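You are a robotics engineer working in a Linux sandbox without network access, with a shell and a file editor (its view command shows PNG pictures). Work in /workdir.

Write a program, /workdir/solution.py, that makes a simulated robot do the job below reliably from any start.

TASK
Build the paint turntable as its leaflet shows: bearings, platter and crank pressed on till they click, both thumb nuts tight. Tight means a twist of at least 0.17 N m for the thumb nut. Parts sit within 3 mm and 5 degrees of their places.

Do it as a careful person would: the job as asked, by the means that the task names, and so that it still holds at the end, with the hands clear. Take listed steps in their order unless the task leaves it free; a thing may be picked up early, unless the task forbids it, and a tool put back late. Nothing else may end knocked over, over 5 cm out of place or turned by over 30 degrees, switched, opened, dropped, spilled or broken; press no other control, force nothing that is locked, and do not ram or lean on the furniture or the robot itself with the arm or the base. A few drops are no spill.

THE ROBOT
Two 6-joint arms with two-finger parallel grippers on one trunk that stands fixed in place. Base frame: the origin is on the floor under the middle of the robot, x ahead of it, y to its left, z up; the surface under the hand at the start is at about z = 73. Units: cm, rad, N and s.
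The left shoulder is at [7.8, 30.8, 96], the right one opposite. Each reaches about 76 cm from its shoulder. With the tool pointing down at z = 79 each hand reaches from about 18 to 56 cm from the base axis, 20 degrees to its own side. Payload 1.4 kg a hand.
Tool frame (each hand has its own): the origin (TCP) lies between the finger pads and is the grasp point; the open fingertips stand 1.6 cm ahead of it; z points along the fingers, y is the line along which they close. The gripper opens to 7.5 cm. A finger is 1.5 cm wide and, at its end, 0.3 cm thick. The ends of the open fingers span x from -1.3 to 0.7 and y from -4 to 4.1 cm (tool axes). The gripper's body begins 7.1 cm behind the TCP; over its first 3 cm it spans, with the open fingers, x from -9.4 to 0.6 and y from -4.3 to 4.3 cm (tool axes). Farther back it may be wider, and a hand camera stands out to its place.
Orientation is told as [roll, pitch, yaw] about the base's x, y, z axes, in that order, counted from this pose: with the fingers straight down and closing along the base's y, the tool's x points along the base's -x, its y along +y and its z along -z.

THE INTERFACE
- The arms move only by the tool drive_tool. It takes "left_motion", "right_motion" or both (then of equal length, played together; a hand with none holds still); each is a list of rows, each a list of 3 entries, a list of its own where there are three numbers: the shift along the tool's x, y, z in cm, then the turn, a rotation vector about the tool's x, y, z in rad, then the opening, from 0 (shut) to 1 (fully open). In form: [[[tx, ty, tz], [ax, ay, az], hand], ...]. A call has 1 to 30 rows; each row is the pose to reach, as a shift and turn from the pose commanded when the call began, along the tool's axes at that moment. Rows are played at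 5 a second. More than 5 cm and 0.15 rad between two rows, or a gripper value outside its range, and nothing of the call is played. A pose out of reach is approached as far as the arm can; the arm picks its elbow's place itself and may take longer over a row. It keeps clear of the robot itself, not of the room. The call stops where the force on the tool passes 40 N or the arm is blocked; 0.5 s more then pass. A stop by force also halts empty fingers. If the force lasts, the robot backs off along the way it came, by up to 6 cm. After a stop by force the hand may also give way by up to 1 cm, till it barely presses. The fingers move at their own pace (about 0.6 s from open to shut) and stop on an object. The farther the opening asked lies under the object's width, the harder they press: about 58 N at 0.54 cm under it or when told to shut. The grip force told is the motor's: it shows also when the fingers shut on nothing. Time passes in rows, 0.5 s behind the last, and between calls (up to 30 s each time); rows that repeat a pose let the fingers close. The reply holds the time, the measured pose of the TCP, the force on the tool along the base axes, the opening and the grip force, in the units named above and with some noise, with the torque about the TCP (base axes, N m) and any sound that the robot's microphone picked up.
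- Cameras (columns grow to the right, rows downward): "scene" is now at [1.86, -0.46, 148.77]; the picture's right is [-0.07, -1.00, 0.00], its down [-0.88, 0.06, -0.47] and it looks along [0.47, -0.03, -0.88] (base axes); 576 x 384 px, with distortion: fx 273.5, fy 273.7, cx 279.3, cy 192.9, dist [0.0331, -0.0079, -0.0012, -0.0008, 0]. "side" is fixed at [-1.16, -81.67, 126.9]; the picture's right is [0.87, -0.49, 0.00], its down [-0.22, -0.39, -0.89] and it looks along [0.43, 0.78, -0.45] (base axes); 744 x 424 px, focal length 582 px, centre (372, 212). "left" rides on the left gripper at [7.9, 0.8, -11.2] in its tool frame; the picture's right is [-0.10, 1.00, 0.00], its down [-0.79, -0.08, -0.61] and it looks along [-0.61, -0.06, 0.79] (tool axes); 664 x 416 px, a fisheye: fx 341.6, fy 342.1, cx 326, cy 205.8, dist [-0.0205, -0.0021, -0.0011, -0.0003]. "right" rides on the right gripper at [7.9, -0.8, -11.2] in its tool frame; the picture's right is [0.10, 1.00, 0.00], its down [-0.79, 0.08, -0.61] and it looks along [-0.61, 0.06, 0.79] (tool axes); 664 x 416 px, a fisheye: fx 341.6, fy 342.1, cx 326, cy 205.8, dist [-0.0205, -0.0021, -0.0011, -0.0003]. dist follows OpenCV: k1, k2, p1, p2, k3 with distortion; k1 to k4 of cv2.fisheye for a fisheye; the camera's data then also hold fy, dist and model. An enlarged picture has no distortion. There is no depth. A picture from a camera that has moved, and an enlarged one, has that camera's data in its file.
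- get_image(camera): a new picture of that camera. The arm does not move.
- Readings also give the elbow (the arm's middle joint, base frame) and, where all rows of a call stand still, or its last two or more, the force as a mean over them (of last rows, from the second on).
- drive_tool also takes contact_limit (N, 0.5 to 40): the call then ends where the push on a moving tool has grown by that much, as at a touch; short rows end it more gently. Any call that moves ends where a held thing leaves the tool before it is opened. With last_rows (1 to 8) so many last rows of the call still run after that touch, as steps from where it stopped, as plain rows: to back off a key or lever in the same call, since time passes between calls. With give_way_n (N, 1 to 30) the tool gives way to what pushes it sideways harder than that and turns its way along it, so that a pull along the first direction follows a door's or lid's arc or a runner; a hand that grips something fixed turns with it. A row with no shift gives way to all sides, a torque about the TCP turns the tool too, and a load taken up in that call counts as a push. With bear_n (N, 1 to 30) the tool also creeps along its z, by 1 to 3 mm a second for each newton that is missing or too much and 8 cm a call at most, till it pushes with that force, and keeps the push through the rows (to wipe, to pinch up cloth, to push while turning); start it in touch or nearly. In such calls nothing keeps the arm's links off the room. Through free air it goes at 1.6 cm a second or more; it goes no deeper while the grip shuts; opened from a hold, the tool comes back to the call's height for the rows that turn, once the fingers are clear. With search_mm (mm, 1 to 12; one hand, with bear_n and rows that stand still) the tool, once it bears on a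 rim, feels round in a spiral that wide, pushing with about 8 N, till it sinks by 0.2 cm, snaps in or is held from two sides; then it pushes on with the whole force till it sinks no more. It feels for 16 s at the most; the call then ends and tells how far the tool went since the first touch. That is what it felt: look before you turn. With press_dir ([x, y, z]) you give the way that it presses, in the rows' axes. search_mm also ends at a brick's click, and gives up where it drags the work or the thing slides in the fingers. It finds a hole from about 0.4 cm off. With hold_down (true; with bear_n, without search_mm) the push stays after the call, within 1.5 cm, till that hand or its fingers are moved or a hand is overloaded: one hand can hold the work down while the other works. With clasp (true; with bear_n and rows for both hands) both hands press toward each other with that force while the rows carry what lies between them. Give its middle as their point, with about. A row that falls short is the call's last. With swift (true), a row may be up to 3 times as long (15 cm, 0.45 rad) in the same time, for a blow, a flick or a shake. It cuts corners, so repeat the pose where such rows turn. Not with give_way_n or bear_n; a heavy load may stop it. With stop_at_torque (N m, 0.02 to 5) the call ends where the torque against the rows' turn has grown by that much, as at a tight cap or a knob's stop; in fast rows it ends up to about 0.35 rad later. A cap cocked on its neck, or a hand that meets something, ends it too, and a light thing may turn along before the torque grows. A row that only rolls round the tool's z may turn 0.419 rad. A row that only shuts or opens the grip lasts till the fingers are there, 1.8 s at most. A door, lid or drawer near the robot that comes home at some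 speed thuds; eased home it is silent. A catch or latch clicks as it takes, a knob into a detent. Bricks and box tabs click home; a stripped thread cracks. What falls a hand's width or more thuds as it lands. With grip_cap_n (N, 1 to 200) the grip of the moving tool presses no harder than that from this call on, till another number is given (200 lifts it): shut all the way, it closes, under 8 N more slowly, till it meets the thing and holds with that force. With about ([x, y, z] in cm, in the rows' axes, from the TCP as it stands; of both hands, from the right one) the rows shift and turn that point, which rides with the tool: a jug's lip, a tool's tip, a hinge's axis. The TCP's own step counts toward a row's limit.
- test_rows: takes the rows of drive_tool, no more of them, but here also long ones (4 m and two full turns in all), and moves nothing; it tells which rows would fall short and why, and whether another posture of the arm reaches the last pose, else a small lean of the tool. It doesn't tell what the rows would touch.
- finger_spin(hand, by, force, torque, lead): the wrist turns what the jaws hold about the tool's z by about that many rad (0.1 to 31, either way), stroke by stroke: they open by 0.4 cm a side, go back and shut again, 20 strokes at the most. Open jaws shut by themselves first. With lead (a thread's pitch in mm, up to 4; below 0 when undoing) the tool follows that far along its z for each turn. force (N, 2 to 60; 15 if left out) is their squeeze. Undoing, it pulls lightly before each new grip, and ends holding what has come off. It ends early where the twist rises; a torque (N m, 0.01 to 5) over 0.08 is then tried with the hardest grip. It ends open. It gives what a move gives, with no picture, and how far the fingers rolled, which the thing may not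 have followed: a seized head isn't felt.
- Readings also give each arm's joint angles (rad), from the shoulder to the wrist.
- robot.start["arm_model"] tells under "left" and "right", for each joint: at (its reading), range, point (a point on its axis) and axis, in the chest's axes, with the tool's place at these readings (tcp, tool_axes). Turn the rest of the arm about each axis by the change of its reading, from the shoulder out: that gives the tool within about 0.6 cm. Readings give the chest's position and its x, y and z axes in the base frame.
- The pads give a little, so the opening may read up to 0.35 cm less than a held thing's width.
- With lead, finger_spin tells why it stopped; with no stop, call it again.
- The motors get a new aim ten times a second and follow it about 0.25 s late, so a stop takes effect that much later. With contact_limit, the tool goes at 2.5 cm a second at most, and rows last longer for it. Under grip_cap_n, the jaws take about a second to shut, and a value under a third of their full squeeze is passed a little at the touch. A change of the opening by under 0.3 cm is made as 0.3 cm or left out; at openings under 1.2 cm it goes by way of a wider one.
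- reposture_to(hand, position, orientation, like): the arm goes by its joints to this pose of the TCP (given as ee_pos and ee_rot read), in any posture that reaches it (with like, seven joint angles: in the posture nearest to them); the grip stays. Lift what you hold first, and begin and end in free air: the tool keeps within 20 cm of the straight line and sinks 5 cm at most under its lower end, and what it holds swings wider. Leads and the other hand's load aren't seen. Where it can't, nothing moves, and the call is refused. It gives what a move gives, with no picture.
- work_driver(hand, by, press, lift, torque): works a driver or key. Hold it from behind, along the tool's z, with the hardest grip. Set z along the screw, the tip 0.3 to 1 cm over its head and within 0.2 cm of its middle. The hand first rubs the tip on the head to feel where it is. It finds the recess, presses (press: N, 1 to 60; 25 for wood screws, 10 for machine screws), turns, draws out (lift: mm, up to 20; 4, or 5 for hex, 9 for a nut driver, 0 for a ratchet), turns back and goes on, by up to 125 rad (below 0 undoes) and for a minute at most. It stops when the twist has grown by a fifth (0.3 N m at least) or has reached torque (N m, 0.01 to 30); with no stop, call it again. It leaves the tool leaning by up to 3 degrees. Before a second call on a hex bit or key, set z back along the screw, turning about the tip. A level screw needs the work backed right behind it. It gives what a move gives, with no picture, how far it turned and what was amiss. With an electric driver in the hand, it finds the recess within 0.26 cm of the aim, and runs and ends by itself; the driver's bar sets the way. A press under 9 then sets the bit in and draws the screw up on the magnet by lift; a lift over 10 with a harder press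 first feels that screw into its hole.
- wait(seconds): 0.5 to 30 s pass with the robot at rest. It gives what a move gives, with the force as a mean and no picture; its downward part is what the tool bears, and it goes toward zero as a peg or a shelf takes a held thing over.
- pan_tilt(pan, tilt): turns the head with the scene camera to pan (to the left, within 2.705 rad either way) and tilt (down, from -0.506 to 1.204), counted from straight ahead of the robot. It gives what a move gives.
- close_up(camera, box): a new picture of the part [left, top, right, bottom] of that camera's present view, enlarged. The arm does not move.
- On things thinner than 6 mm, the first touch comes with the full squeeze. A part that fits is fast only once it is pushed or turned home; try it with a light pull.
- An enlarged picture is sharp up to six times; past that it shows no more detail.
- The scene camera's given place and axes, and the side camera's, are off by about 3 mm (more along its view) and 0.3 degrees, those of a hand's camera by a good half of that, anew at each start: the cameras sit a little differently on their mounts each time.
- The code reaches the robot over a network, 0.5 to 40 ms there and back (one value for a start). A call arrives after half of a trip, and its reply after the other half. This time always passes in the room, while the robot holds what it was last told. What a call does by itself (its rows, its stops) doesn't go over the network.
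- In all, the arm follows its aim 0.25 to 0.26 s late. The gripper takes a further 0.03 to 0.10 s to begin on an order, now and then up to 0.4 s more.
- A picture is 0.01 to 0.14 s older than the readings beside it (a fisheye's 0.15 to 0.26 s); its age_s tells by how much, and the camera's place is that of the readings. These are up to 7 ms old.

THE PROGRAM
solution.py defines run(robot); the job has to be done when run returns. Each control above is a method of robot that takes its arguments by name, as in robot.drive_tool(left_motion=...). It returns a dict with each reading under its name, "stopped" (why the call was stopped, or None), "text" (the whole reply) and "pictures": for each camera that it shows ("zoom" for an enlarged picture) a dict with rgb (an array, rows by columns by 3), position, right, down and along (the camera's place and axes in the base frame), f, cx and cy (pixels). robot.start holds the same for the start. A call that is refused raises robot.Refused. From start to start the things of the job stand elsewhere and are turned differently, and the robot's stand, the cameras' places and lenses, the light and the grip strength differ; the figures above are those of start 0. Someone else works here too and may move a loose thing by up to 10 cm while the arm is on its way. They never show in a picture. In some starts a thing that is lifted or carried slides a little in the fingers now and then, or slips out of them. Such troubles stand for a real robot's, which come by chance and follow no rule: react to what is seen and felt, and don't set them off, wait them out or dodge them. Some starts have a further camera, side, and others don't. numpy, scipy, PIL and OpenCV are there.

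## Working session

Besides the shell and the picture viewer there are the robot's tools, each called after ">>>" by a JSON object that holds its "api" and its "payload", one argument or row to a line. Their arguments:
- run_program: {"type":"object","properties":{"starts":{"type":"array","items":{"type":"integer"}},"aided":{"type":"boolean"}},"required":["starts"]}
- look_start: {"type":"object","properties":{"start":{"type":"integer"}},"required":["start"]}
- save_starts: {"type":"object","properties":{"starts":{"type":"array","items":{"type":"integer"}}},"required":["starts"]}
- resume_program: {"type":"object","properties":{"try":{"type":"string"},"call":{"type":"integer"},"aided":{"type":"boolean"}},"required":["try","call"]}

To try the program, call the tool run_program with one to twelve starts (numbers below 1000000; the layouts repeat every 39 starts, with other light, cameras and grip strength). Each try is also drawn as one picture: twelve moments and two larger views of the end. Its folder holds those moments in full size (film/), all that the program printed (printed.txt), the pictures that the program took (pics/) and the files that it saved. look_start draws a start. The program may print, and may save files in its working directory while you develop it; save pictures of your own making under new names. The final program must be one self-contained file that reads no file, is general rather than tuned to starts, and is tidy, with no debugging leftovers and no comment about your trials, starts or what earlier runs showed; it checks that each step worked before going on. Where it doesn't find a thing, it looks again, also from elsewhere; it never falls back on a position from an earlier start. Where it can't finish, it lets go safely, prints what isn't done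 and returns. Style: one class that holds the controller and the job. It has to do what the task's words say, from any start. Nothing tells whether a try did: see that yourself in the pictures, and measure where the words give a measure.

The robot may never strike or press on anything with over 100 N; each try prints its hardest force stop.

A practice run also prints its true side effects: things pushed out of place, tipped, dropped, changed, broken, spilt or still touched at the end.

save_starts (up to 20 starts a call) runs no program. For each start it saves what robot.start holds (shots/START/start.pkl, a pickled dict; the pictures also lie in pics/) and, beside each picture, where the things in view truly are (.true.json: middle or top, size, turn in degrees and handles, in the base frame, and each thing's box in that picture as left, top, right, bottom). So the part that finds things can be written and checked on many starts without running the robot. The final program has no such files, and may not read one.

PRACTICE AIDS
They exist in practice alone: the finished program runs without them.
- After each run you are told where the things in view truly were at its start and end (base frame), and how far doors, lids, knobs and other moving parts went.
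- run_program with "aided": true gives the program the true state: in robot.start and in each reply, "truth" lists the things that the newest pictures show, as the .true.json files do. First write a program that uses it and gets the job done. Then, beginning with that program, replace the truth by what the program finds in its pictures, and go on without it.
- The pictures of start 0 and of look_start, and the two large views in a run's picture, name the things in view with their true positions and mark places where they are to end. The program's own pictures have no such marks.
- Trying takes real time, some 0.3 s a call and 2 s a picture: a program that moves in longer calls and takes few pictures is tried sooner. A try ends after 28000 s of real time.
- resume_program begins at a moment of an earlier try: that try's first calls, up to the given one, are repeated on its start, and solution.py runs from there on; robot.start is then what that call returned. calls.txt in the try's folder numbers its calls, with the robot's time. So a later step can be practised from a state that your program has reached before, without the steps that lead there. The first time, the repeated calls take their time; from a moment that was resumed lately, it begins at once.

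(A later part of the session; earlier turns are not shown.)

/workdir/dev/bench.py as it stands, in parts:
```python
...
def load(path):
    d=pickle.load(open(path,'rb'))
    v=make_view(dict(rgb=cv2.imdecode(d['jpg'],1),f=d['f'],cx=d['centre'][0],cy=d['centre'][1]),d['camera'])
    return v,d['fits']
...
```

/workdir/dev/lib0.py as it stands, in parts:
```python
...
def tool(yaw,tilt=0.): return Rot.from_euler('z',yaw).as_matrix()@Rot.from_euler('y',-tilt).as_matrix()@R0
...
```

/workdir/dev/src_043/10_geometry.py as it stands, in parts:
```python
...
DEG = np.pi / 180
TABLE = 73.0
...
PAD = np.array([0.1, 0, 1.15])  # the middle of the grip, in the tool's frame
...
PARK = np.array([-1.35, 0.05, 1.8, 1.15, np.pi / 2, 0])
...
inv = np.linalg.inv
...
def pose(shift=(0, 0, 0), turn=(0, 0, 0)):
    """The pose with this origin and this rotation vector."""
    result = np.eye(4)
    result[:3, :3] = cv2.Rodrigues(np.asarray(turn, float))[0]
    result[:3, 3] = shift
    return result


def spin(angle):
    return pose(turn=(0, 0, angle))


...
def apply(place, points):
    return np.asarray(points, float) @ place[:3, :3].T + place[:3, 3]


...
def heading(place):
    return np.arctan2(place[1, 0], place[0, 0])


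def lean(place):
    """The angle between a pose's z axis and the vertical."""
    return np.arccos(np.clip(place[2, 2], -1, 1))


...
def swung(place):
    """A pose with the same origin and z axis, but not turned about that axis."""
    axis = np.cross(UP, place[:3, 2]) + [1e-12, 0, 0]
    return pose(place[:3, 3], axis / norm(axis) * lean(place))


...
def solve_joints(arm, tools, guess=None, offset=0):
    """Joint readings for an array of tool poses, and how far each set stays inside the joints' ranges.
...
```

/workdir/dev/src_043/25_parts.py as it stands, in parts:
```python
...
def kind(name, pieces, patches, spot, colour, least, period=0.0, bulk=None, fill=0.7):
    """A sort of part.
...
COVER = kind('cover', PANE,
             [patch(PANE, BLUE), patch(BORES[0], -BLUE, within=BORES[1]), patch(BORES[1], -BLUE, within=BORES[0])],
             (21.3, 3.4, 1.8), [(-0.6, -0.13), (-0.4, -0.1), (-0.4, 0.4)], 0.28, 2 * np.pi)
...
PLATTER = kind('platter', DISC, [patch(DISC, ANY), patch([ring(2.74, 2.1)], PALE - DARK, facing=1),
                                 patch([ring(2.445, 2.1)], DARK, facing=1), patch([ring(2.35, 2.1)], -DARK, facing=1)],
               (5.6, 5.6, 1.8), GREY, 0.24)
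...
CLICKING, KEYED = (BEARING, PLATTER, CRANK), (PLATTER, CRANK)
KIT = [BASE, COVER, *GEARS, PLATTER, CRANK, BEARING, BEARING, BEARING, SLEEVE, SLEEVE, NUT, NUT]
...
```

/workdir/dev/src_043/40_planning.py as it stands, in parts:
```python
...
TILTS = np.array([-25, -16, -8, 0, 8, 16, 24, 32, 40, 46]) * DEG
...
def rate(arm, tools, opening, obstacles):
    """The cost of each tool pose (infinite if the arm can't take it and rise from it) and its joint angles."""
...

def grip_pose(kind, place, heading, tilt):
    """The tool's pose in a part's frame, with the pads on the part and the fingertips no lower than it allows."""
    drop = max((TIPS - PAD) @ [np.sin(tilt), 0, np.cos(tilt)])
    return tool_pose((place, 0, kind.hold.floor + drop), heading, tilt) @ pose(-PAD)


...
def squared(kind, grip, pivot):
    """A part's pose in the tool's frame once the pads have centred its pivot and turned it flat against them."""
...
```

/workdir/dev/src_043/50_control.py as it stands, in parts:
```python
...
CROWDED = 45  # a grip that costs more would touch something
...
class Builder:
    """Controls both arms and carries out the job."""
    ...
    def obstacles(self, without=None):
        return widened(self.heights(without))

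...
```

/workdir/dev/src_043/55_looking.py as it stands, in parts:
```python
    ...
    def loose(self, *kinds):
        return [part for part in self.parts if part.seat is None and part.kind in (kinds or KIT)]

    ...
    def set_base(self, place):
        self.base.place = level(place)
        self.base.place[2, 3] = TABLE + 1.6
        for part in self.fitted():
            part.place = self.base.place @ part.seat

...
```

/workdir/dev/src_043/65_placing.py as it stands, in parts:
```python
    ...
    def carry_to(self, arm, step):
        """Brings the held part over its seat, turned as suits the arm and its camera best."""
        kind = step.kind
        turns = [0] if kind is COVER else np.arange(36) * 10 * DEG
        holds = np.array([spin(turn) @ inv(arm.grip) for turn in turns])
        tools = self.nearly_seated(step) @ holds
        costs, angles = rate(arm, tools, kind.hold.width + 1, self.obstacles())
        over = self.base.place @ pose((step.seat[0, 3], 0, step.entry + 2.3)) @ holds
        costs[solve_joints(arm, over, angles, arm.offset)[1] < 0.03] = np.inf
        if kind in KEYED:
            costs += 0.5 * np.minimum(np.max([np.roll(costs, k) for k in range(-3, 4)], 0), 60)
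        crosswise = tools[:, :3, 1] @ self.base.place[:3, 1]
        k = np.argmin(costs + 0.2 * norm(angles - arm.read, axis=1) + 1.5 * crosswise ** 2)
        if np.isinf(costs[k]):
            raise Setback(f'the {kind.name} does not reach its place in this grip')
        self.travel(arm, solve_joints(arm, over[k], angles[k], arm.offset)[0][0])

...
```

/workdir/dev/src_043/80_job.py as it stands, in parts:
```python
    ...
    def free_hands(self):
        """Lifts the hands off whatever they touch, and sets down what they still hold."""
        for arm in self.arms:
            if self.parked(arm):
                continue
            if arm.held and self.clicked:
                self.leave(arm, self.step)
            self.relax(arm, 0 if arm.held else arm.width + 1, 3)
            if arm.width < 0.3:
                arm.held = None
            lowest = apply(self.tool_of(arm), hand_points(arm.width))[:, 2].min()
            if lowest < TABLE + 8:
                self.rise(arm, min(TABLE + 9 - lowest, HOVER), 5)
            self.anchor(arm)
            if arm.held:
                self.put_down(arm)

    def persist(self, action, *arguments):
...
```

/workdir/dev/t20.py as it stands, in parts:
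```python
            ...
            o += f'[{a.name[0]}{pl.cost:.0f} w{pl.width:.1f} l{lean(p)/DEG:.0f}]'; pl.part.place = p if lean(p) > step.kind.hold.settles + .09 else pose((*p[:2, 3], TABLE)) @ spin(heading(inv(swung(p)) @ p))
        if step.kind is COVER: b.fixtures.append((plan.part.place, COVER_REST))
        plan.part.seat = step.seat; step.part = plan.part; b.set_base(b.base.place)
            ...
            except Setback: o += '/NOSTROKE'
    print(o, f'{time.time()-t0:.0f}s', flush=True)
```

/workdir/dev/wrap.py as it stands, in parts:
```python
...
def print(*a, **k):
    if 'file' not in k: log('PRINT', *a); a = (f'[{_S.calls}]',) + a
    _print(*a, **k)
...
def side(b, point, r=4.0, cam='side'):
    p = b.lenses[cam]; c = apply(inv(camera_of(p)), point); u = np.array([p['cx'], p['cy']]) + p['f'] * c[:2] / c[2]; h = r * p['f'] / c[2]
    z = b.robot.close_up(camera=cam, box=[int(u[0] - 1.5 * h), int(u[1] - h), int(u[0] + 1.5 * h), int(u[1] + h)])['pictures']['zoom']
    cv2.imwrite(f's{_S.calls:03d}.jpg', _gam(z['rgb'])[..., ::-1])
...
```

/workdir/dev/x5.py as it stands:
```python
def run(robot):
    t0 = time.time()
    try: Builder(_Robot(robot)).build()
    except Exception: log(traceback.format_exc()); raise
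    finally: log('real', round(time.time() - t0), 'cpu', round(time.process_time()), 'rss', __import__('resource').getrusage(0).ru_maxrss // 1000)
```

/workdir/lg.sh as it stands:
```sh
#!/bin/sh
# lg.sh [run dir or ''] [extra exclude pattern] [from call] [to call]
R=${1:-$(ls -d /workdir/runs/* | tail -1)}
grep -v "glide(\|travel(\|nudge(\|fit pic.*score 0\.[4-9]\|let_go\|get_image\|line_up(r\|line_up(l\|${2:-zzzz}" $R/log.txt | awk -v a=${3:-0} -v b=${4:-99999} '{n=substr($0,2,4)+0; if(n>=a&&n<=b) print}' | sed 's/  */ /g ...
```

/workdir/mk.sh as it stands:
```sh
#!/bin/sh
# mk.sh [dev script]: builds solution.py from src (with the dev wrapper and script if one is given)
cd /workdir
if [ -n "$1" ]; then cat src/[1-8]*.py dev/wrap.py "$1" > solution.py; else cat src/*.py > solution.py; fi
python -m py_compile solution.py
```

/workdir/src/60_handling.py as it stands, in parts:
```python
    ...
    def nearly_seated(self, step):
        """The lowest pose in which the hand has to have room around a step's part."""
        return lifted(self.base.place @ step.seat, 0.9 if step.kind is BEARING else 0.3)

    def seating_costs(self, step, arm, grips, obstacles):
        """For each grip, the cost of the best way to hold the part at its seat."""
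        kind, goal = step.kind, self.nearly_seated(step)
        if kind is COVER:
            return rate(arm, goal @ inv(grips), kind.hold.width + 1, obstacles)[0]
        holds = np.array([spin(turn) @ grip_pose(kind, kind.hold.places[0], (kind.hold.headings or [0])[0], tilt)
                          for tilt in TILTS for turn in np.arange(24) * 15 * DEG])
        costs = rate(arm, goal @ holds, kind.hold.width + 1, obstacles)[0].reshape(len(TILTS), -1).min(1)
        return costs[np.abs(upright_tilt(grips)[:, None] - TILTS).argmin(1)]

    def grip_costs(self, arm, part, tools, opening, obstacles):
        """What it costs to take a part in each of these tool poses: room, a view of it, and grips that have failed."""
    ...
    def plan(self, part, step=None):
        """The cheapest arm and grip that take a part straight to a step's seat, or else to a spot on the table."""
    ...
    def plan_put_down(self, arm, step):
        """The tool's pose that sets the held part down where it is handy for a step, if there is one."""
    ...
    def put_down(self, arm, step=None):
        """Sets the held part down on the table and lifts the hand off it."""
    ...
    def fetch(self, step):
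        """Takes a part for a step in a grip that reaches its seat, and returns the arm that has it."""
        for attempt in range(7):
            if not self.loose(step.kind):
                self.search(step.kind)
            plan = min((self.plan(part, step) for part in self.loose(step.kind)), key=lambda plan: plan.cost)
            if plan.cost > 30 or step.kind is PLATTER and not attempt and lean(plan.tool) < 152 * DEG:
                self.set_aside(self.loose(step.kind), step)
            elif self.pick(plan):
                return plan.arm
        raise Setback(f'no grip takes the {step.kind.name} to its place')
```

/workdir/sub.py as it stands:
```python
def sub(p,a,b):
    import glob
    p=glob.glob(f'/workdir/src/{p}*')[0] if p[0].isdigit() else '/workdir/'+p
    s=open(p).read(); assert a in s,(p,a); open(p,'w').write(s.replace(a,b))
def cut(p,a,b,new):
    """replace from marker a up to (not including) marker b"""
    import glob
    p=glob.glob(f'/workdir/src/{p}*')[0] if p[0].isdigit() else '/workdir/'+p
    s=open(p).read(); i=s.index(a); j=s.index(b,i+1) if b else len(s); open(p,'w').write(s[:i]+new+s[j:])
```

View /workdir/runs/044_start88/film.png

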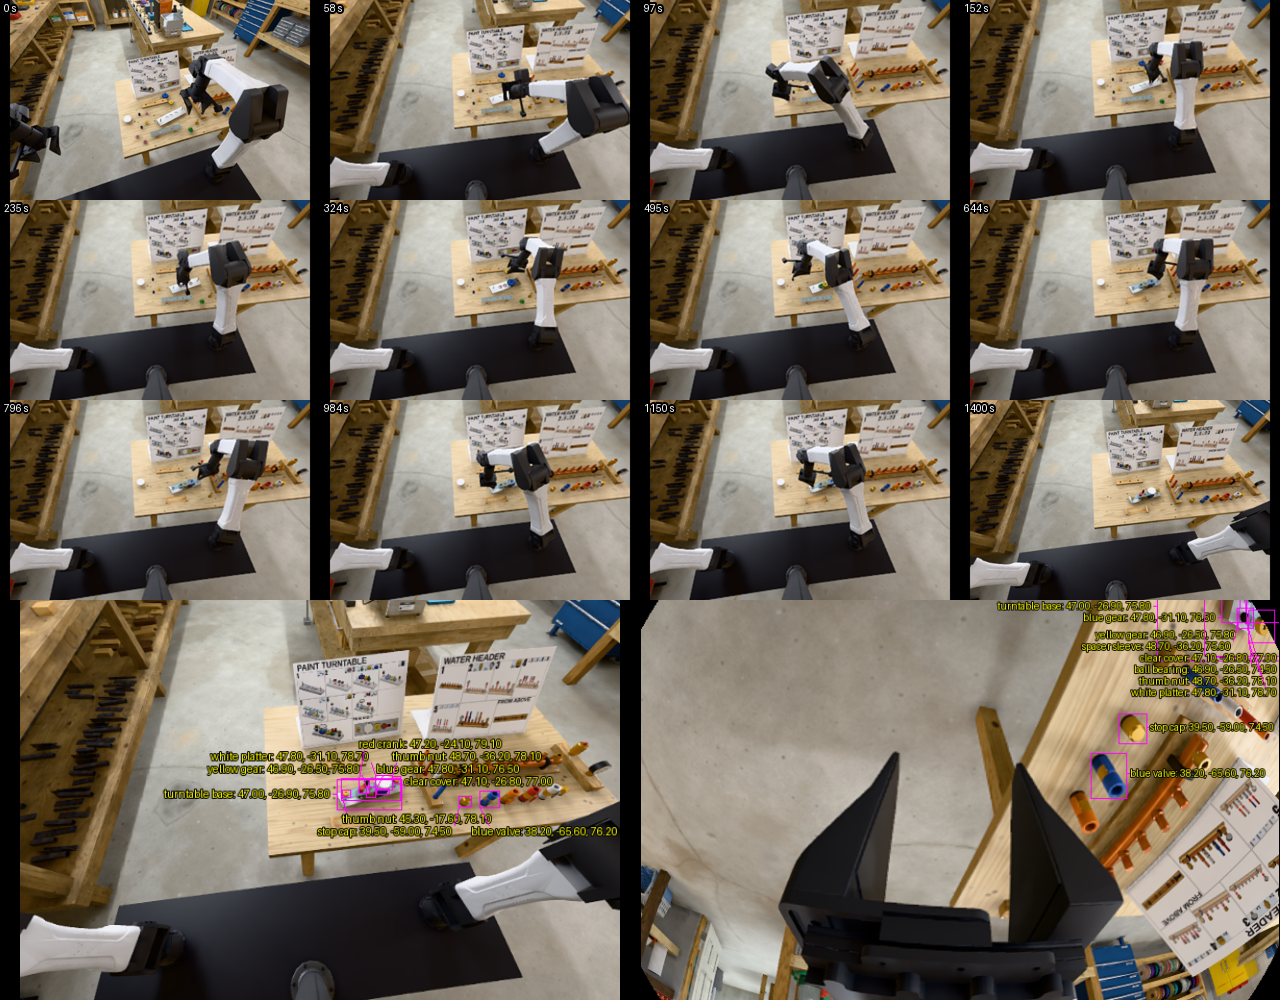

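```bash
cd /workdir; cp -r src dev/src_044; ./lg.sh runs/044_start94 'survey|collect|pan_tilt' 1020 1215 | cut -c1-150
```

```text
[1025 1553.5] collect(ns, arr)
[1025 1553.5] =collect missing 
[1025 1553.5] =survey missing base [47.81 0.01 74.6 ] -91.4
[1025 1553.5] pick(left crank c3.4 w4.5 o6.3 tilt16 at [39.73 16.53 73.01] lean 0)
[1033 1569.5] close_in(left, [40.77 15.91 73.95], 0.50)
[1035 1571.8] =close_in w 6.21 F [2.3, 0.6, -0.5] d(mm) [0.5 -0.65 1.18]
[1039 1575.9] place(left, crank)
[1039 1575.9] enter(left, crank)
[1039 1575.9] carry_to(left, crank)
[1043 1584.6] observe(left, True) w 4.39 F [-7.1, 8.9, -0.4] part [3.52 0.06 6.28] lean 1.3 hd -149.3
[1050 1591.7] observe(left, False) w 4.39 F [-1.1, 1.7, -1.3] part [3.84 0.03 4.11] lean 1.1 hd -149.1
[1061 1602.2] observe(left, False) w 4.39 F [-1.5, 1.5, 0.9] part [3.74 -0.07 4.01] lean 0.6 hd -148.8
[1068 1609.1] observe(left, False) w 4.39 F [-4.0, 4.4, -0.4] part [3.83 -0.03 4.08] lean 0.5 hd -148.9
[1073 1614.1] observe(left, False) w 4.39 F [-0.4, 0.2, -0.3] part [3.93 0.1 4.38] lean 0.4 hd -148.8
[1074 1616.2] lower(left, 0.38, 1.00) tcp [46.73 -2.93 80.8 ] w 4.39 F [-5.3, 6.1, 2.8] part [3.76 0.02 3.78] lean 1.0 hd -148.8
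[1075 1618.3] sink(left, crank, 3.20) w 4.39 F [6.1, -6.8, 2.2] part [3.78 0.03 3.82] lean 0.3 hd -148.9
[1077 1619.4] observe(left) w 4.39 F [6.2, -6.4, 2.0] part [3.82 0.05 3.85] lean 0.2 hd -149.0
[1077 1619.4] twist_in(left, [47.71 -0.08 74.74], crank, [3.82 0.05 3.85])
[1078 1621.6] sink(left, crank, 3.20, -2.60) w 4.39 F [3.9, -4.9, 7.2] part [3.69 0.12 3.72] lean 1.2 hd -149.1
[1079 1623.0] sink(left, crank, 3.20) w 4.39 F [-1.5, 0.4, 6.5] part [3.68 0.16 3.72] lean 1.3 hd -149.1
[1081 1624.0] observe(left) w 4.39 F [-0.9, 2.3, 5.9] part [3.82 0.05 3.84] lean 1.3 hd -149.3
[1082 1626.9] carry_to(left, crank)
[1085 1629.5] observe(left, True) w 4.39 F [-9.4, 8.3, -0.3] part [4.29 -0.38 6.14] lean 1.2 hd -150.7
[1094 1638.7] observe(left, False) w 4.39 F [-1.7, 1.8, -0.7] part [3.85 0.36 4.78] lean 2.0 hd -151.0
[1100 1643.8] observe(left, False) w 4.39 F [-2.3, 3.0, -0.3] part [3.95 0.14 4.67] lean 1.2 hd -151.0
[1101 1645.8] lower(left, 0.67, 1.00) tcp [46.65 -2.94 80.8 ] w 4.39 F [-3.3, 4.8, 1.7] part [3.74 -0.07 3.86] lean 1.7 hd -151.0
[1102 1648.0] sink(left, crank, 3.20) w 4.39 F [5.4, -7.2, 2.0] part [3.68 0.09 3.86] lean 1.1 hd -150.8
[1104 1649.0] observe(left) w 4.39 F [5.7, -6.3, 2.6] part [3.84 0.03 3.88] lean 1.1 hd -151.1
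[1104 1649.0] twist_in(left, [47.79 0.04 74.72], crank, [3.84 0.03 3.88])
[1105 1650.9] sink(left, crank, 3.20, -2.64) w 4.39 F [-1.3, -0.9, 5.4] part [3.82 0.08 3.82] lean 1.2 hd -151.2
[1106 1652.3] sink(left, crank, 3.20) w 4.39 F [3.6, -5.2, 5.9] part [3.77 0.07 3.8 ] lean 1.3 hd -151.2
[1108 1653.3] observe(left) w 4.39 F [2.9, -5.5, 6.6] part [3.83 0.04 3.87] lean 1.3 hd -151.2
[1109 1656.2] carry_to(left, crank)
[1112 1658.8] observe(left, True) w 4.39 F [-7.6, 7.8, -0.1] part [4.22 -0.27 6.47] lean 0.4 hd -150.2
[1119 1665.9] observe(left, False) w 4.39 F [1.6, -0.6, -0.1] part [3.77 0.39 4.88] lean 2.3 hd -150.3
[1124 1670.5] observe(left, False) w 4.39 F [-1.8, 1.4, 0.1] part [3.9 -0. 4.19] lean 1.0 hd -150.6
[1135 1680.9] observe(left, False) w 4.39 F [1.9, -2.0, -0.5] part [3.81 0.05 4.35] lean 1.3 hd -150.7
[1144 1689.5] observe(left, False) w 4.39 F [-0.4, 1.5, -0.1] part [3.83 0.01 4.07] lean 1.3 hd -150.8
[1151 1696.0] observe(left, False) w 4.39 F [-2.9, 3.2, -0.9] part [3.9 0.09 4.48] lean 1.4 hd -150.9
[1152 1698.0] lower(left, 0.48, 1.00) tcp [46.64 -2.94 80.82] w 4.39 F [-2.4, 3.8, 2.5] part [3.77 -0.06 3.88] lean 1.5 hd -151.0
[1153 1700.0] sink(left, crank, 3.20) w 4.39 F [5.9, -8.5, 1.6] part [3.73 0.1 3.87] lean 1.0 hd -151.3
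[1155 1701.0] observe(left) w 4.39 F [6.6, -7.4, 0.7] part [3.87 0.02 3.89] lean 1.1 hd -151.4
[1155 1701.0] twist_in(left, [47.81 0.04 74.72], crank, [3.87 0.02 3.89])
[1156 1704.9] sink(left, crank, 3.20, -2.43) w 4.39 F [-8.9, 10.4, 2.6] part [4.04 0.01 3.9 ] lean 0.3 hd -139.1
[1157 1709.0] sink(left, crank, 3.20, -2.64) w 4.39 F [6.3, -6.8, 2.3] part [3.87 0.06 3.87] lean 0.9 hd -151.2
[1158 1710.8] sink(left, crank, 3.20) w 4.39 F [2.7, -4.5, 6.3] part [3.82 0.02 3.81] lean 0.9 hd -151.4
[1160 1711.8] observe(left) w 4.39 F [3.0, -4.6, 5.7] part [3.86 0.03 3.88] lean 1.0 hd -151.4
[1161 1714.7] carry_to(left, crank)
[1164 1717.3] observe(left, True) w 4.39 F [-8.6, 8.5, 0.2] part [4.04 -0.28 6.13] lean 0.8 hd -150.4
[1170 1723.5] observe(left, False) w 4.39 F [0.6, 0.7, 0.1] part [3.8 0.33 4.73] lean 1.3 hd -150.6
[1176 1728.8] observe(left, False) w 4.39 F [1.0, -1.1, -0.5] part [3.9 0.13 4.68] lean 0.5 hd -150.6
[1177 1730.8] lower(left, 0.68, 1.00) tcp [46.73 -2.87 81. ] w 4.39 F [-3.4, 3.7, 1.2] part [3.73 -0.01 4.05] lean 1.1 hd -150.6
[1178 1733.0] sink(left, crank, 3.20) w 4.39 F [5.9, -7.8, 0.7] part [3.85 0.02 3.85] lean 0.4 hd -150.6
[1180 1734.0] observe(left) w 4.39 F [5.9, -7.4, 1.3] part [3.84 0.03 3.87] lean 0.3 hd -150.7
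[1180 1734.0] twist_in(left, [47.74 -0.08 74.74], crank, [3.84 0.03 3.87])
[1181 1736.1] sink(left, crank, 3.20, -2.63) w 4.39 F [-0.7, 0.7, 5.1] part [3.8 -0. 3.81] lean 0.5 hd -150.7
[1182 1737.9] sink(left, crank, 3.20) w 4.39 F [-7.5, 8.5, 2.4] part [3.85 0.05 3.82] lean 0.4 hd -150.7
[1184 1738.9] observe(left) w 4.39 F [-7.9, 9.2, 2.3] part [3.86 0.03 3.87] lean 0.6 hd -150.7
[1185 1741.5] carry_to(left, crank)
[1189 1745.3] observe(left, True) w 4.39 F [-7.6, 7.2, -0.1] part [4.18 -0. 6.51] lean 0.5 hd -150.1
[1197 1753.5] observe(left, False) w 4.39 F [-4.6, 5.3, -1.2] part [3.9 0.27 4.83] lean 0.9 hd -150.3
[1200 1755.8] observe(left, False) w 4.39 F [-5.7, 4.9, -0.7] part [3.98 0.14 4.76] lean 0.3 hd -150.3
[1201 1757.8] lower(left, 0.76, 1.00) tcp [46.65 -2.93 80.78] w 4.39 F [-1.7, 2.5, 2.2] part [3.77 -0.08 3.87] lean 1.1 hd -150.3
[1202 1759.9] sink(left, crank, 3.20) w 4.39 F [7.1, -6.9, 1.4] part [3.75 0.1 3.89] lean 0.4 hd -150.1
[1204 1761.0] observe(left) w 4.39 F [6.4, -7.1, 2.2] part [3.85 0.03 3.88] lean 0.3 hd -150.3
[1204 1761.0] twist_in(left, [47.8 0.01 74.74], crank, [3.85 0.03 3.88])
[1205 1763.0] sink(left, crank, 3.20, -2.62) w 4.39 F [-0.8, 0.9, 4.4] part [3.81 -0. 3.81] lean 0.4 hd -150.3
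[1206 1764.6] sink(left, crank, 3.20) w 4.39 F [-4.0, 3.5, 4.1] part [3.79 0.03 3.8 ] lean 0.4 hd -150.3
[1208 1765.6] observe(left) w 4.39 F [-3.9, 3.8, 5.3] part [3.85 0.03 3.87] lean 0.4 hd -150.3
[1209 1768.4] !! enter Setback the crank does not go on w0 [(3.85, 4.39), (3.85, 4.39), (3.85, 4.39), (3.85, 4.39)]
[1209 1768.4] PRINT Setback: the crank does not go on.
[1209 1768.4] free_hands()
[1214 1774.1] > reposture_to None 
[1214 1774.1] anchor(left) tcp [46.43 -2.47 83.19] w 4.39 F [-0.7, 0.7, -1.1]
[1214 1774.1] put_down(left)
[1214 1774.1] plan_put_down(left, None) -> [50.06 15.28 75.21] w 4.39 F [-0.7, 0.7, -1.1]
```

```bash
cd /workdir && grep -E 'pick\(|plan_put_down|twist_in|Setback|sink\((left|right), crank, 3.20, ' runs/044_start94/log.txt | awk -F'[][ ]+' '$2>1000' | grep -v '!!' | cut -c1-140 | awk '{k=$3} {print}' | sed -E 's/F \[[^]]*\]//' | grep -vE 'twist_in' | cut -c1-120 | tail -42; echo; grep -E 'pick\(|plan_put_down|Setback|sink\((left|right), platter, 3.20, ' runs/044_start64/log.txt | awk -F'[][ ]+' '$2>740' | grep -v '!!' | sed -E 's/F \[[^]]*\]//' | cut -c1-130 | head -40
```

```text
[1010 1533.9]     plan_put_down(left, crank) -> [40.71 16.03 74.94] w 4.42 
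[1025 1553.5]   pick(left crank c3.4 w4.5 o6.3 tilt16 at [39.73 16.53 73.01] lean 0)
[1078 1621.6]     sink(left, crank, 3.20, -2.60)  w 4.39  part [3.69 0.12 3.72] lean 1.2 hd -149.1
[1105 1650.9]     sink(left, crank, 3.20, -2.64)  w 4.39  part [3.82 0.08 3.82] lean 1.2 hd -151.2
[1156 1704.9]     sink(left, crank, 3.20, -2.43)  w 4.39  part [4.04 0.01 3.9 ] lean 0.3 hd -139.1
[1157 1709.0]     sink(left, crank, 3.20, -2.64)  w 4.39  part [3.87 0.06 3.87] lean 0.9 hd -151.2
[1181 1736.1]     sink(left, crank, 3.20, -2.63)  w 4.39  part [ 3.8  -0.    3.81] lean 0.5 hd -150.7
[1205 1763.0]     sink(left, crank, 3.20, -2.62)  w 4.39  part [ 3.81 -0.    3.81] lean 0.4 hd -150.3
[1209 1768.4] PRINT Setback: the crank does not go on.
[1214 1774.1]   plan_put_down(left, None) -> [50.06 15.28 75.21] w 4.39 
[1230 1796.8]   pick(left crank c3.5 w4.5 o6.3 tilt16 at [48.24 14.99 73.04] lean 1)
[1268 1850.0]     sink(left, crank, 3.20, -2.59)  w 4.39  part [3.87 0.06 3.81] lean 0.8 hd -148.4
[1334 1914.3]     sink(left, crank, 3.20, -2.58)  w 4.39  part [3.71 0.12 3.83] lean 0.8 hd -148.0
[1368 1950.3]     sink(left, crank, 3.20, -2.63)  w 4.39  part [3.8  0.06 3.78] lean 0.4 hd -150.7
[1389 1974.0]     sink(left, crank, 3.20, -2.62)  w 4.39  part [3.75 0.08 3.77] lean 0.3 hd -150.2
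[1436 2022.0]     sink(left, crank, 3.20, -2.63)  w 4.39  part [3.81 0.03 3.8 ] lean 0.4 hd -150.7
[1440 2027.2] PRINT Setback: the crank does not go on.
[1444 2032.1]   plan_put_down(left, None) -> [39.93 17.18 75.04] w 4.39 
[1459 2050.7]   pick(left crank c3.4 w4.5 o6.3 tilt15 at [40.97 17.06 73.01] lean 1)
[1494 2100.0]     sink(left, crank, 3.20, -2.61)  w 4.39  part [3.81 0.   3.75] lean 0.3 hd -149.5
[1522 2131.0]     sink(left, crank, 3.20, -2.63)  w 4.39  part [3.76 0.1  3.83] lean 0.6 hd -150.6
[1575 2183.0]     sink(left, crank, 3.20, -2.62)  w 4.39  part [3.74 0.1  3.82] lean 0.8 hd -150.2
[1610 2219.4]     sink(left, crank, 3.20, -2.62)  w 4.39  part [3.77 0.04 3.79] lean 0.3 hd -150.3
[1639 2250.8]     sink(left, crank, 3.20, -2.63)  w 4.39  part [3.84 0.06 3.81] lean 0.4 hd -150.5
[1643 2256.1] PRINT Setback: the crank does not go on.
[1647 2261.0]   plan_put_down(left, None) -> [50.07 15.31 75.05] w 4.39 
[1663 2284.1]   pick(left crank c3.7 w4.5 o6.3 tilt24 at [48.17 15.12 73.01] lean 1)
[1690 2325.9]     sink(left, crank, 3.20, 2.82)  w 4.37  part [ 3.89 -0.03  3.89] lean 0.1 hd 161.4
[1691 2327.8]     sink(left, crank, 3.20, 3.03)  w 4.37  part [3.9  0.01 3.83] lean 0.4 hd 173.3
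[1692 2329.8]     sink(left, crank, 3.20, 3.24)  w 4.37  part [3.9  0.04 3.19] lean 0.4 hd -174.7

[ 759 1166.5]   pick(left platter c1.5 w5.6 o7.4 tilt8 at [48.52 15.05 73.02] lean 1)
[ 795 1213.7]     sink(left, platter, 3.20, 1.26)  w 5.43  part [-4.01 -0.07  3.94] lean 0.9 hd 72.1
[ 796 1216.0]     sink(left, platter, 3.20, 1.06)  w 5.43  part [-4.2   0.04  3.93] lean 0.5 hd 60.4
[ 797 1218.5]     sink(left, platter, 3.20, 0.85)  w 5.43  part [-4.18  0.08  3.96] lean 0.5 hd 48.5
[ 814 1239.5]     sink(left, platter, 3.20, 1.25)  w 5.43  part [-4.04 -0.08  3.96] lean 1.0 hd 71.4
[ 815 1241.9]     sink(left, platter, 3.20, 1.04)  w 5.43  part [-4.13  0.1   3.94] lean 0.4 hd 59.6
[ 816 1244.4]     sink(left, platter, 3.20, 0.83)  w 5.43  part [-4.06 -0.05  3.96] lean 0.5 hd 47.6
[ 838 1270.0]     sink(left, platter, 3.20, 1.27)  w 5.43  part [-4.12  0.04  3.98] lean 1.0 hd 72.8
[ 839 1272.4]     sink(left, platter, 3.20, 1.06)  w 5.43  part [-4.16  0.16  3.98] lean 0.5 hd 60.8
[ 840 1275.0]     sink(left, platter, 3.20, 0.85)  w 5.43  part [-4.15  0.04  4.02] lean 0.6 hd 49.1
[ 864 1301.7]     sink(left, platter, 3.20, 1.28)  w 5.43  part [-4.12  0.02  4.02] lean 1.2 hd 73.3
[ 865 1304.1]     sink(left, platter, 3.20, 1.07)  w 5.43  part [-4.15  0.15  4.01] lean 0.8 hd 61.2
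[ 866 1306.6]     sink(left, platter, 3.20, 0.86)  w 5.43  part [-4.12  0.02  4.02] lean 0.5 hd 49.5
[ 894 1336.9]     sink(left, platter, 3.20, 1.29)  w 5.43  part [-4.19  0.02  4.  ] lean 1.2 hd 73.9
[ 895 1339.3]     sink(left, platter, 3.20, 1.08)  w 5.43  part [-4.14  0.16  3.99] lean 0.5 hd 61.9
[ 896 1341.8]     sink(left, platter, 3.20, 0.87)  w 5.43  part [-4.12  0.06  4.03] lean 0.4 hd 49.9
[ 900 1347.2] PRINT Setback: the platter does not go on.
[ 903 1350.3]   plan_put_down(left, None) -> [34.8   7.33 75.73] w 5.43 
[ 919 1374.1]   pick(right platter c1.1 w5.6 o7.4 tilt1 at [34.72  7.9  73.02] lean 1)
[ 951 1419.1]     sink(right, platter, 3.20, 1.09)  w 5.46  part [-4.26  0.07  4.  ] lean 0.3 hd 62.2
[ 952 1420.9]     sink(right, platter, 3.20, 1.30)  w 5.46  part [-4.31 -0.05  3.31] lean 0.2 hd 74.3
[ 962 1434.7]    pick(right crank c5.8 w4.5 o6.3 tilt24 at [ 44.67 -35.27  74.02] lean 91)
[ 998 1471.9]     plan_put_down(right, crank) -> [ 46.41 -29.96  74.72] w 4.44 
[1013 1493.4]   pick(right crank c1.2 w4.5 o6.3 tilt1 at [ 47.31 -30.8   73.02] lean 1)
```

```bash
cd /workdir && cat > _e.py <<'EOF'
from sub import *
sub('40',"""def grip_pose(kind""",'''def cramped(costs, reach):
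    """For the costs of a full circle of headings, the worst within so many places to either side."""
    return np.minimum(np.max([np.roll(costs, k, -1) for k in range(-reach, reach + 1)], 0), 60)


def grip_pose(kind''')
sub('65',"costs += 0.5 * np.minimum(np.max([np.roll(costs, k) for k in range(-3, 4)], 0), 60)","costs += 0.5 * cramped(costs, 3)")
sub('60',"""        costs = rate(arm, goal @ holds, kind.hold.width + 1, obstacles)[0].reshape(len(TILTS), -1).min(1)
        return costs[np.abs""","""        costs = rate(arm, goal @ holds, kind.hold.width + 1, obstacles)[0].reshape(len(TILTS), -1)
        if kind in KEYED:
            costs += 0.15 * cramped(costs, 1) + 0.1 * cramped(costs, 2)
        return costs.min(1)[np.abs""")
sub('60','''the cost of the best way to hold the part at its seat."""''','''the cost of the best way to hold the part at its seat; a socket wants room to turn."""''')
sub('80',"""                self.put_down(arm)
""","""                self.put_down(arm, self.step if arm.held.kind is self.step.kind else None)
""")
EOF
python _e.py; grep -n "def cramped" -A3 src/40_planning.py
cat > dev/t51.py <<'EOF'
# twist room that the planned grips of platter and crank have at their seats, for each layout
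src=open('/workdir/dev/t20.py').read()
src=src.replace("        if step.kind is COVER: b.fixtures","""        if step.kind in KEYED and np.isfinite(plan.cost):
            grip = squared(step.kind, inv(plan.tool) @ plan.part.place, apply(inv(plan.part.place) @ plan.tool, PAD)); plan.arm.held = plan.part
            tools = b.nearly_seated(step) @ np.array([spin(t) @ inv(grip) for t in np.arange(72) * 5 * DEG])
            ok = rate(plan.arm, tools, step.kind.hold.width, b.obstacles())[0] < CROWDED; plan.arm.held = None
            o += '<%d t%.0f>' % (5 * max(len(x) for x in ''.join('01'[int(k)] for k in np.r_[ok, ok]).split('0')), np.arccos(-plan.tool[2, 2]) / DEG)
        if step.kind is COVER: b.fixtures""").replace("print(o, f'{time.time()-t0:.0f}s', flush=True)","print(s, o[o.index(' pl'):], f'{time.time()-t0:.0f}s', flush=True)")
exec(src)
EOF
(timeout 570 python dev/t51.py $(seq 0 19) > /tmp/a.txt 2>&1 & timeout 570 python dev/t51.py $(seq 20 38) > /tmp/b.txt 2>&1; wait); cat /tmp/a.txt /tmp/b.txt | cut -c1-150
```

```text
96:def cramped(costs, reach):
97-    """For the costs of a full circle of headings, the worst within so many places to either side."""
98-    return np.minimum(np.max([np.roll(costs, k, -1) for k in range(-reach, reach + 1)], 0), 60)
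99-
0  plL3<150 t24> cr[r17 w1.6 l90][l6 w4.5 l12]R2<245 t0> 14s
1  plR6<75 t32> cr[r17 w3.0 l91][r6 w4.5 l17]R4<115 t24> 15s
2  plL7<155 t41> cr[r6 w4.5 l16]R3<210 t16> 5s
3  plR2<240 t0> cr[r6 w4.5 l15]R2<240 t0> 4s
4  plL5<115 t33> cr[r17 w1.6 l90][r6 w4.5 l16]R2<230 t8> 13s
5  plR8<200 t39> cr[r17 w3.0 l90][r6 w4.5 l16]R2<240 t0> 14s
6  plR1<240 t0> cr[r6 w4.5 l15]R1<245 t0> 5s
7  plL2<200 t16> cr[r6 w4.5 l15]R1<245 t0> 6s
8  plR2<250 t8> cr[r6 w4.5 l16]R2<240 t0> 5s
9  plR6<195 t41> cr[r17 w1.6 l90][r7 w4.5 l24]R1<240 t0> 16s
10  plR4<220 t24> cr[r19 w3.0 l90][r6 w4.5 l16]R3<235 t8> 14s
11  plR1<245 t0> cr[r6 w4.5 l16]R2<245 t0> 5s
12  plL1<235 t8> cr[l8 w4.5 l17]R3<225 t16> 5s
Traceback (most recent call last):
  File "/workdir/dev/t51.py", line 9, in <module>
    exec(src)
    ~~~~^^^^^
  File "<string>", line 9, in <module>
  File "<string>", line 9, in rec_of
IndexError: list index out of range
Traceback (most recent call last):
  File "/workdir/dev/t51.py", line 9, in <module>
    exec(src)
    ~~~~^^^^^
  File "<string>", line 9, in <module>
  File "<string>", line 9, in rec_of
IndexError: list index out of range
```

```bash
cd /workdir && cat > dev/t52.py <<'EOF'
# twist room of planned grips for platter and crank, from checkpoints of real runs
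exec(open('/workdir/dev/load.py').read())
_K={k.name:k for k in KIT}
class U(pickle.Unpickler):
    def persistent_load(s,n): return _K[n]
if os.environ.get('OLD'): cramped=lambda c,r: 0*np.minimum(c,1)
for run in sys.argv[1:]:
    cks=sorted(glob.glob(run+'/ck*.pkl'))
    if len(cks)<13: continue
    b=Builder.__new__(Builder); vars(b).update(U(open(cks[-3],'rb')).load()); b.tried=[]; o=run[-11:]
    for a in b.arms: a.read=PARK.copy()
    for step in b.steps[-2:]:
        o += ' ' + step.kind.name[:2]
        if not b.loose(step.kind): o += '-'; continue
        for k in range(3):
            plan = min((b.plan(p, step) for p in b.loose(step.kind)), key=lambda p: p.cost)
            if np.isfinite(plan.cost): o += f'{plan.arm.name[0].upper()}{plan.cost:.0f}' 
            if plan.cost < 30 and not (step.kind is PLATTER and not k and lean(plan.tool)<152*DEG): break
            pl = min((b.plan(p) for p in b.loose(step.kind)), key=lambda p: p.cost)
            if np.isinf(pl.cost): o += '[UNREACH]'; break
            a = pl.arm; a.held, a.span, a.grip = pl.part, pl.width, squared(step.kind, inv(pl.tool) @ pl.part.place, apply(inv(pl.part.place) @ pl.tool, PAD)); a.read = solve_joints(a, pl.tool)[0][0]
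            try: t = b.plan_put_down(a, step)
            except Setback: o += '[NOROOM]'; a.held = None; break
            p = t @ a.grip; a.held = None; a.read = PARK.copy()
            o += f'[{a.name[0]}{pl.cost:.0f} l{lean(p)/DEG:.0f}]'; pl.part.place = p if lean(p) > step.kind.hold.settles + .09 else pose((*p[:2, 3], TABLE)) @ spin(heading(inv(swung(p)) @ p))
        if np.isfinite(plan.cost):
            grip = squared(step.kind, inv(plan.tool) @ plan.part.place, apply(inv(plan.part.place) @ plan.tool, PAD)); plan.arm.held = plan.part
            tools = b.nearly_seated(step) @ np.array([spin(t) @ inv(grip) for t in np.arange(72) * 5 * DEG])
            ok = rate(plan.arm, tools, step.kind.hold.width, b.obstacles())[0] < CROWDED; plan.arm.held = None
            o += '<%d t%.0f>' % (5 * max(len(x) for x in ''.join('01'[int(k)] for k in np.r_[ok, ok]).split('0')), np.arccos(-plan.tool[2, 2]) / DEG)
        plan.part.seat = step.seat; step.part = plan.part; b.set_base(b.base.place)
    print(o,flush=True)
EOF
(OLD=1 timeout 570 python dev/t52.py runs/04[234]_* > /tmp/a.txt 2>&1 & timeout 570 python dev/t52.py runs/04[234]_* > /tmp/b.txt 2>&1; wait); paste -d'|' <(cut -c1-75 /tmp/a.txt) <(cut -c12-80 /tmp/b.txt) | column -t -s'|'
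```

```text
bash: column: command not found
```

```bash
cd /workdir && paste -d'|' <(cut -c1-85 /tmp/a.txt) <(cut -c12-90 /tmp/b.txt)
```

```text
042_start36 plL2<40 t9> cr[r6 l18]R2<235 t8>| plL2<215 t17> cr[r6 l18]R2<235 t8>
042_start38 plR1<245 t0> cr[r6 l14]R1<245 t0>| plR1<245 t0> cr[r6 l14]R1<245 t0>
042_start39 plL3<150 t25> cr[r17 l89][l6 l11]R1<245 t0>| plR3<220 t25> cr[r17 l89][l6 l11]R2<245 t0>
042_start41 plL7[l3 l0]L3<145 t24> cr[r6 l16]R2<55 t0>| plL7[l3 l0]L3<145 t24> cr[r6 l16]R3<195 t16>
042_start42 plR1<240 t1> cr[r6 l21]R1<240 t0>| plR2<240 t1> cr[r6 l21]R2<240 t0>
042_start43 plL4[l2 l0]R3<180 t16> cr[r17 l90][r6 l16]R2<95 t0>| plL5[l2 l0]R3<180 t16> cr[r17 l90][r6 l16]R2<235 t8>
042_start60 plL3<30 t16> cr[r12 l20]R1<240 t0>| plL18<30 t16> cr[r12 l20]R2<230 t8>
042_start62 plL3<220 t25> cr[r7 l23]R2<100 t8>| plL3<220 t25> cr[r7 l23]R3<240 t0>
042_start65 plL1<240 t1> cr[r8 l23]R2<235 t8>| plL1<230 t8> cr[r8 l23]R2<235 t8>
042_start72 plR3<215 t25> cr[r17 l88][r6 l18]R1<240 t0>| plR3<215 t25> cr[r17 l88][r6 l18]R1<240 t0>
042_start73 plL4[l1 l0]L4<100 t32> cr[r6 l15]R3<30 t8>| plL5[l1 l0]R2<225 t16> cr[r6 l15]R4<155 t24>
042_start84 plR1<240 t1> cr[r6 l16]R1<245 t0>| plR1<240 t1> cr[r6 l16]R1<245 t0>
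043_start40 plR5[l1 l0]R5<90 t32> cr[r17 l90][r6 l16]R4<130 t24>| plR5[l1 l0]R5<90 t32> cr[r17 l90][r6 l16]R4<130 t24>
043_start44 pl[r42 l98][l7 l16]R2<250 t8> cr[r17 l90][r6 l16]R2<240 t0>| pl[r42 l98][l7 l16]R2<250 t8> cr[r17 l90][r6 l16]R2<240 t0>
043_start46 plL2<45 t8> cr[r6 l15]R1<245 t0>| plL2<220 t17> cr[r6 l15]R1<245 t0>
043_start51 plL1<240 t1> cr[l10 l18]R2<235 t8>| plL1<235 t9> cr[l10 l18]R2<235 t8>
043_start52 plL1<245 t9> cr[r19 l89][l6 l15]L2<120 t0>| plL1<245 t9> cr[r19 l89][l6 l15]L2<235 t8>
043_start54 plL1<240 t1> cr[r17 l91][r6 l17]R1<245 t0>| plL1<240 t1> cr[r17 l91][r6 l17]R2<245 t0>
043_start56 plR1<245 t1> cr[r17 l90][r6 l16]R1<245 t0>| plR1<245 t1> cr[r17 l90][r6 l16]R1<245 t0>
043_start57 plR1<240 t1> cr[r17 l90][r6 l12]R1<235 t8>| plR1<240 t1> cr[r17 l90][r6 l12]R2<235 t8>
043_start58 plL2<65 t1> cr[r17 l90][r6 l16]R1<245 t0>| plL2<225 t16> cr[r17 l90][r6 l16]R1<245 t0>
043_start59 plR1<240 t1> cr[r17 l88][r5 l10]R1<245 t0>| plR1<240 t1> cr[r17 l88][r5 l10]R1<245 t0>
043_start74 plR1<240 t1> cr[r17 l90][r6 l16]R2<235 t0>| plR1<240 t1> cr[r17 l90][r6 l16]R2<235 t0>
44_start106 plL2<55 t16> cr[r30 l91][r6 l17]R1<245 t0>| plR2<240 t1> cr[r30 l91][r6 l17]R1<245 t0>
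044_start61 plL4[l1 l0]R3<225 t16> cr[r22 l90][l6 l16]L2<35 t8>| plL5[l1 l0]R3<225 t16> cr[r22 l90][l6 l16]L3<160 t16>
044_start63 plR3<215 t25> cr[r6 l15]R1<240 t0>| plR3<215 t25> cr[r6 l15]R2<240 t0>
044_start64 plL2<40 t8> cr[r28 l90][r6 l12]R1<240 t0>| plL2<205 t17> cr[r28 l90][r6 l12]R1<240 t0>
044_start66 plL2<60 t8> cr[r8 l17]R2<235 t8>| plL2<225 t17> cr[r8 l17]R2<235 t8>
044_start68 plR2<250 t8> cr[r17 l91][r6 l17]R1<240 t0>| plR2<250 t8> cr[r17 l91][r6 l17]R1<240 t0>
044_start86 plR3<75 t17> cr[r6 l17]R1<240 t0>| plR3<215 t25> cr[r6 l17]R2<240 t0>
044_start87 plR6[r2 l0]R3<120 t16> cr[r17 l90][r7 l20]R1<240 t0>| plR6[r2 l0]R3<250 t8> cr[r17 l90][r7 l20]R1<240 t0>
044_start88 plR4<215 t25> cr[r18 l90][r6 l22]R3<240 t0>| plR4<215 t25> cr[r18 l90][r6 l22]R3<240 t0>
044_start89 plR1<245 t1> cr[r6 l15]R1<245 t0>| plR1<245 t1> cr[r6 l15]R2<245 t0>
044_start92 plR5[l1 l0]R2<245 t8> cr[r25 l92][r6 l14]R1<235 t8>| plR5[l1 l0]R2<245 t8> cr[r25 l92][r6 l14]R2<235 t8>
044_start94 plL3<185 t25> cr[r7 l19]R2<75 t0>| plL3<185 t25> cr[r7 l19]R3<215 t16>
```

```bash
cd /workdir && cat > _e.py <<'EOF'
from sub import *
sub('60',"""            if plan.cost > 30 or step.kind is PLATTER and not attempt and lean(plan.tool) < 152 * DEG:
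""","""            awkward = step.kind is PLATTER and (plan.cost > 15 or lean(plan.tool) < 152 * DEG)
            if plan.cost > 30 or awkward and not attempt:
""")
EOF
python _e.py; ./lg.sh runs/044_start92 'survey|collect|pan_tilt|anchor|reposture' 215 275 | cut -c1-190; ./lg.sh runs/044_start61 'survey|collect|pan_tilt|anchor|reposture' 960 1030 | cut -c1-190
```

```text
[218 266.3] collect(ns, arr)
[218 266.3] =collect missing 
[218 266.3] =survey missing base [44.85 -21.66 74.6 ] -103.8
[218 266.3] pick(right blue gear c0.8 w1.2 o6.9 tilt1 at [52.59 -31.94 73.01] lean 1)
[222 280.4] fit pic222 score 0.06 n 401 d(mm) [-2.65 29.56 6.28] (deg) [-1.39 -3.94 6.61] at [54.9 -30.1 73.67] lean 3.8
[222 280.4] fit pic222 score 0.05 n 329 d(mm) [30.21 13.36 10.36] (deg) [11.19 -27.61 -111.24] at [55.59 -30.63 74.04] lean 25.2
[222 280.4] fit pic222 score 0.08 n 306 d(mm) [11.22 14.64 -9.17] (deg) [42.59 29.99 -6.97] at [53.7 -28.89 77.23] lean 132.3
[222 280.4] !! pick Setback the blue gear is not where it was w0 [(7.45, 7.5), (6.85, 7.5), (6.85, 7.5), (6.85, 7.5)]
[222 280.4] PRINT Setback: the blue gear is not where it was.
[222 280.4] free_hands()
[225 285.4] > reposture_to None 
[225 285.4] anchor(right) tcp [52.94 -32. 82.92] w 7.45 F [-0.8, 1.0, 0.1]
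[225 285.4] survey([-0.12,1.12])
[227 292.3] > pan_tilt None 
[233 292.3] collect(ns, arr)
[233 292.3] =collect missing 
[233 292.3] =survey missing base [44.85 -21.66 74.6 ] -103.8
[233 292.3] carry_out(blue gear)
[233 292.3] fetch(blue gear)
[233 292.3] pick(right blue gear c7.1 w1.2 o6.9 tilt29 at [58.64 -28.37 73.15] lean 22)
[242 312.1] close_in(right, [59.81 -28.18 76.11], 0.20)
[243 314.3] lower(right, -0.22) tcp [59.5 -27.82 77.06] w 6.85 F [0.1, 0.4, -2.3]
[243 314.3] =close_in w 6.85 F [0.1, 0.4, -2.3] d(mm) [-0.04 -0.14 -0.99]
[246 318.2] !! pick Setback the fingers miss the blue gear w0 [(6.85, 7.5), (4.5, 7.5), (4.5, 7.5), (6.9, 7.5)]
[246 318.2] PRINT Setback: the fingers miss the blue gear.
[246 318.2] free_hands()
[251 325.0] > reposture_to None 
[251 325.0] anchor(right) tcp [59.62 -27.88 82.26] w 7.5 F [1.6, 0.7, 0.6]
[251 325.0] survey([0.10,1.00])
[253 330.6] > pan_tilt None 
[259 330.6] collect(ns, arr)
[259 330.6] =collect missing 
[259 330.6] =survey missing base [44.85 -21.66 74.6 ] -103.8
[259 330.6] carry_out(blue gear)
[259 330.6] fetch(blue gear)
[259 330.6] pick(right blue gear c9.9 w1.2 o6.9 tilt25 at [59.05 -28.26 73.15] lean 22)
[267 348.8] close_in(right, [59.93 -28.11 76.06], 0.20)
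[268 349.9] =close_in w 6.9 F [4.2, 0.0, 0.8] d(mm) [0.73 -0.04 0.04]
[272 354.1] place(right, blue gear)
[272 354.1] enter(right, blue gear)
[272 354.1] carry_to(right, blue gear)
[275 358.6] observe(right, True) w 1.09 F [-3.5, -2.6, 2.0] part [-4.14 0.19 2.67] lean 0.4 hd 140.4
[963 1470.7] CHECKPOINT 963
[963 1470.7] carry_out(crank)
[963 1470.7] fetch(crank)
[963 1470.7] set_aside([crank], crank)
[963 1470.7] pick(right crank c21.8 w1.6 o3.4 tilt40 at [56.35 -9.87 74.03] lean 90)
[968 1476.0] fit pic968 score 0.04 n 288 d(mm) [3.25 2.7 21.83] (deg) [-1.07 -3.55 -1.16] at [54.3 -9.05 74.27] lean 88.1
[968 1476.0] fit pic968 score 0.11 n 292 d(mm) [4.99 12.63 -4.71] (deg) [12.63 -97.14 7.71] at [53.86 -8.17 75.24] lean 95.7
[968 1476.0] fit pic968 score 0.07 n 196 d(mm) [25.07 20.17 0.02] (deg) [65.44 9.71 -166.16] at [52.39 -10.78 75.82] lean 159.0
[968 1476.0] !! pick Setback the crank is not where it was w0 [(3.39, 7.46), (3.39, 7.46), (3.39, 7.46), (3.39, 7.46)]
[968 1476.0] PRINT Setback: the crank is not where it was.
[968 1476.0] free_hands()
[972 1481.9] > reposture_to None 
[972 1481.9] anchor(right) tcp [55.76 -9.74 83.59] w 4.38 F [-0.3, -0.4, 0.1]
[972 1481.9] survey([-0.12,1.12])
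[974 1488.5] > pan_tilt None 
[980 1488.5] collect(ns, arr)
[980 1488.5] =collect missing 
[980 1488.5] =survey missing base [41.65 -10.66 74.6 ] 87.6
[980 1488.5] carry_out(crank)
[980 1488.5] fetch(crank)
[980 1488.5] set_aside([crank], crank)
[980 1488.5] pick(right crank c29.4 w3.0 o3.9 tilt24 at [57.1 -17.1 74. ] lean 90)
[987 1505.3] close_in(right, [54.27 -17.92 74.02], 0.50)
[987 1505.3] !! close_in Setback something is in the fingers' way w0 [(3.88, 7.46), (3.88, 7.46), (3.88, 7.46), (3.88, 7.46)]
[987 1505.3] PRINT Setback: something is in the fingers' way.
[987 1505.3] free_hands()
[991 1511.0] > reposture_to None 
[991 1511.0] anchor(right) tcp [54.7 -18.81 81.72] w 4.87 F [0.1, 0.0, -0.6]
[991 1511.0] survey([0.10,1.00])
[993 1517.4] > pan_tilt None 
[999 1517.4] collect(ns, arr)
[999 1517.4] =collect missing 
[999 1517.4] =survey missing base [41.65 -10.66 74.6 ] 87.6
[999 1517.4] carry_out(crank)
[999 1517.4] fetch(crank)
[999 1517.4] set_aside([crank], crank)
[999 1517.4] pick(right crank c22.1 w1.6 o3.4 tilt48 at [57.11 -17.11 74.01] lean 90)
[1004 1531.6] fit pic1004 score 0.36 n 291 d(mm) [-5.75 -0.23 3.42] (deg) [0.24 0.08 -4.53] at [57.16 -16.44 74.04] lean 90.5
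[1004 1531.6] fit pic1004 score 0.36 n 293 d(mm) [32.01 3.79 6.52] (deg) [19.12 -123.55 -1.51] at [57.16 -16.45 74.04] lean 90.5
[1004 1531.6] fit pic1004 score 0.26 n 213 d(mm) [3.87 -15.49 -0.55] (deg) [-14. -1.54 30.08] at [56.67 -15.97 75.05] lean 158.1
[1009 1539.0] close_in(right, [56.49 -16.24 73.91], 0.50)
[1018 1548.3] lower(right, 0.50) tcp [56.31 -17. 75.18] w 3.39 F [-6.5, 0.6, 5.9]
[1027 1557.5] lower(right, 0.55) tcp [56.3 -16.96 75.27] w 3.39 F [-6.9, 0.1, 6.3]
```

```bash
cd /workdir && ./mk.sh dev/x5.py && python -c "import ast;ast.parse(open('solution.py').read())" && awk 'length>120' src/*.py | wc -l
```

```text
0
```

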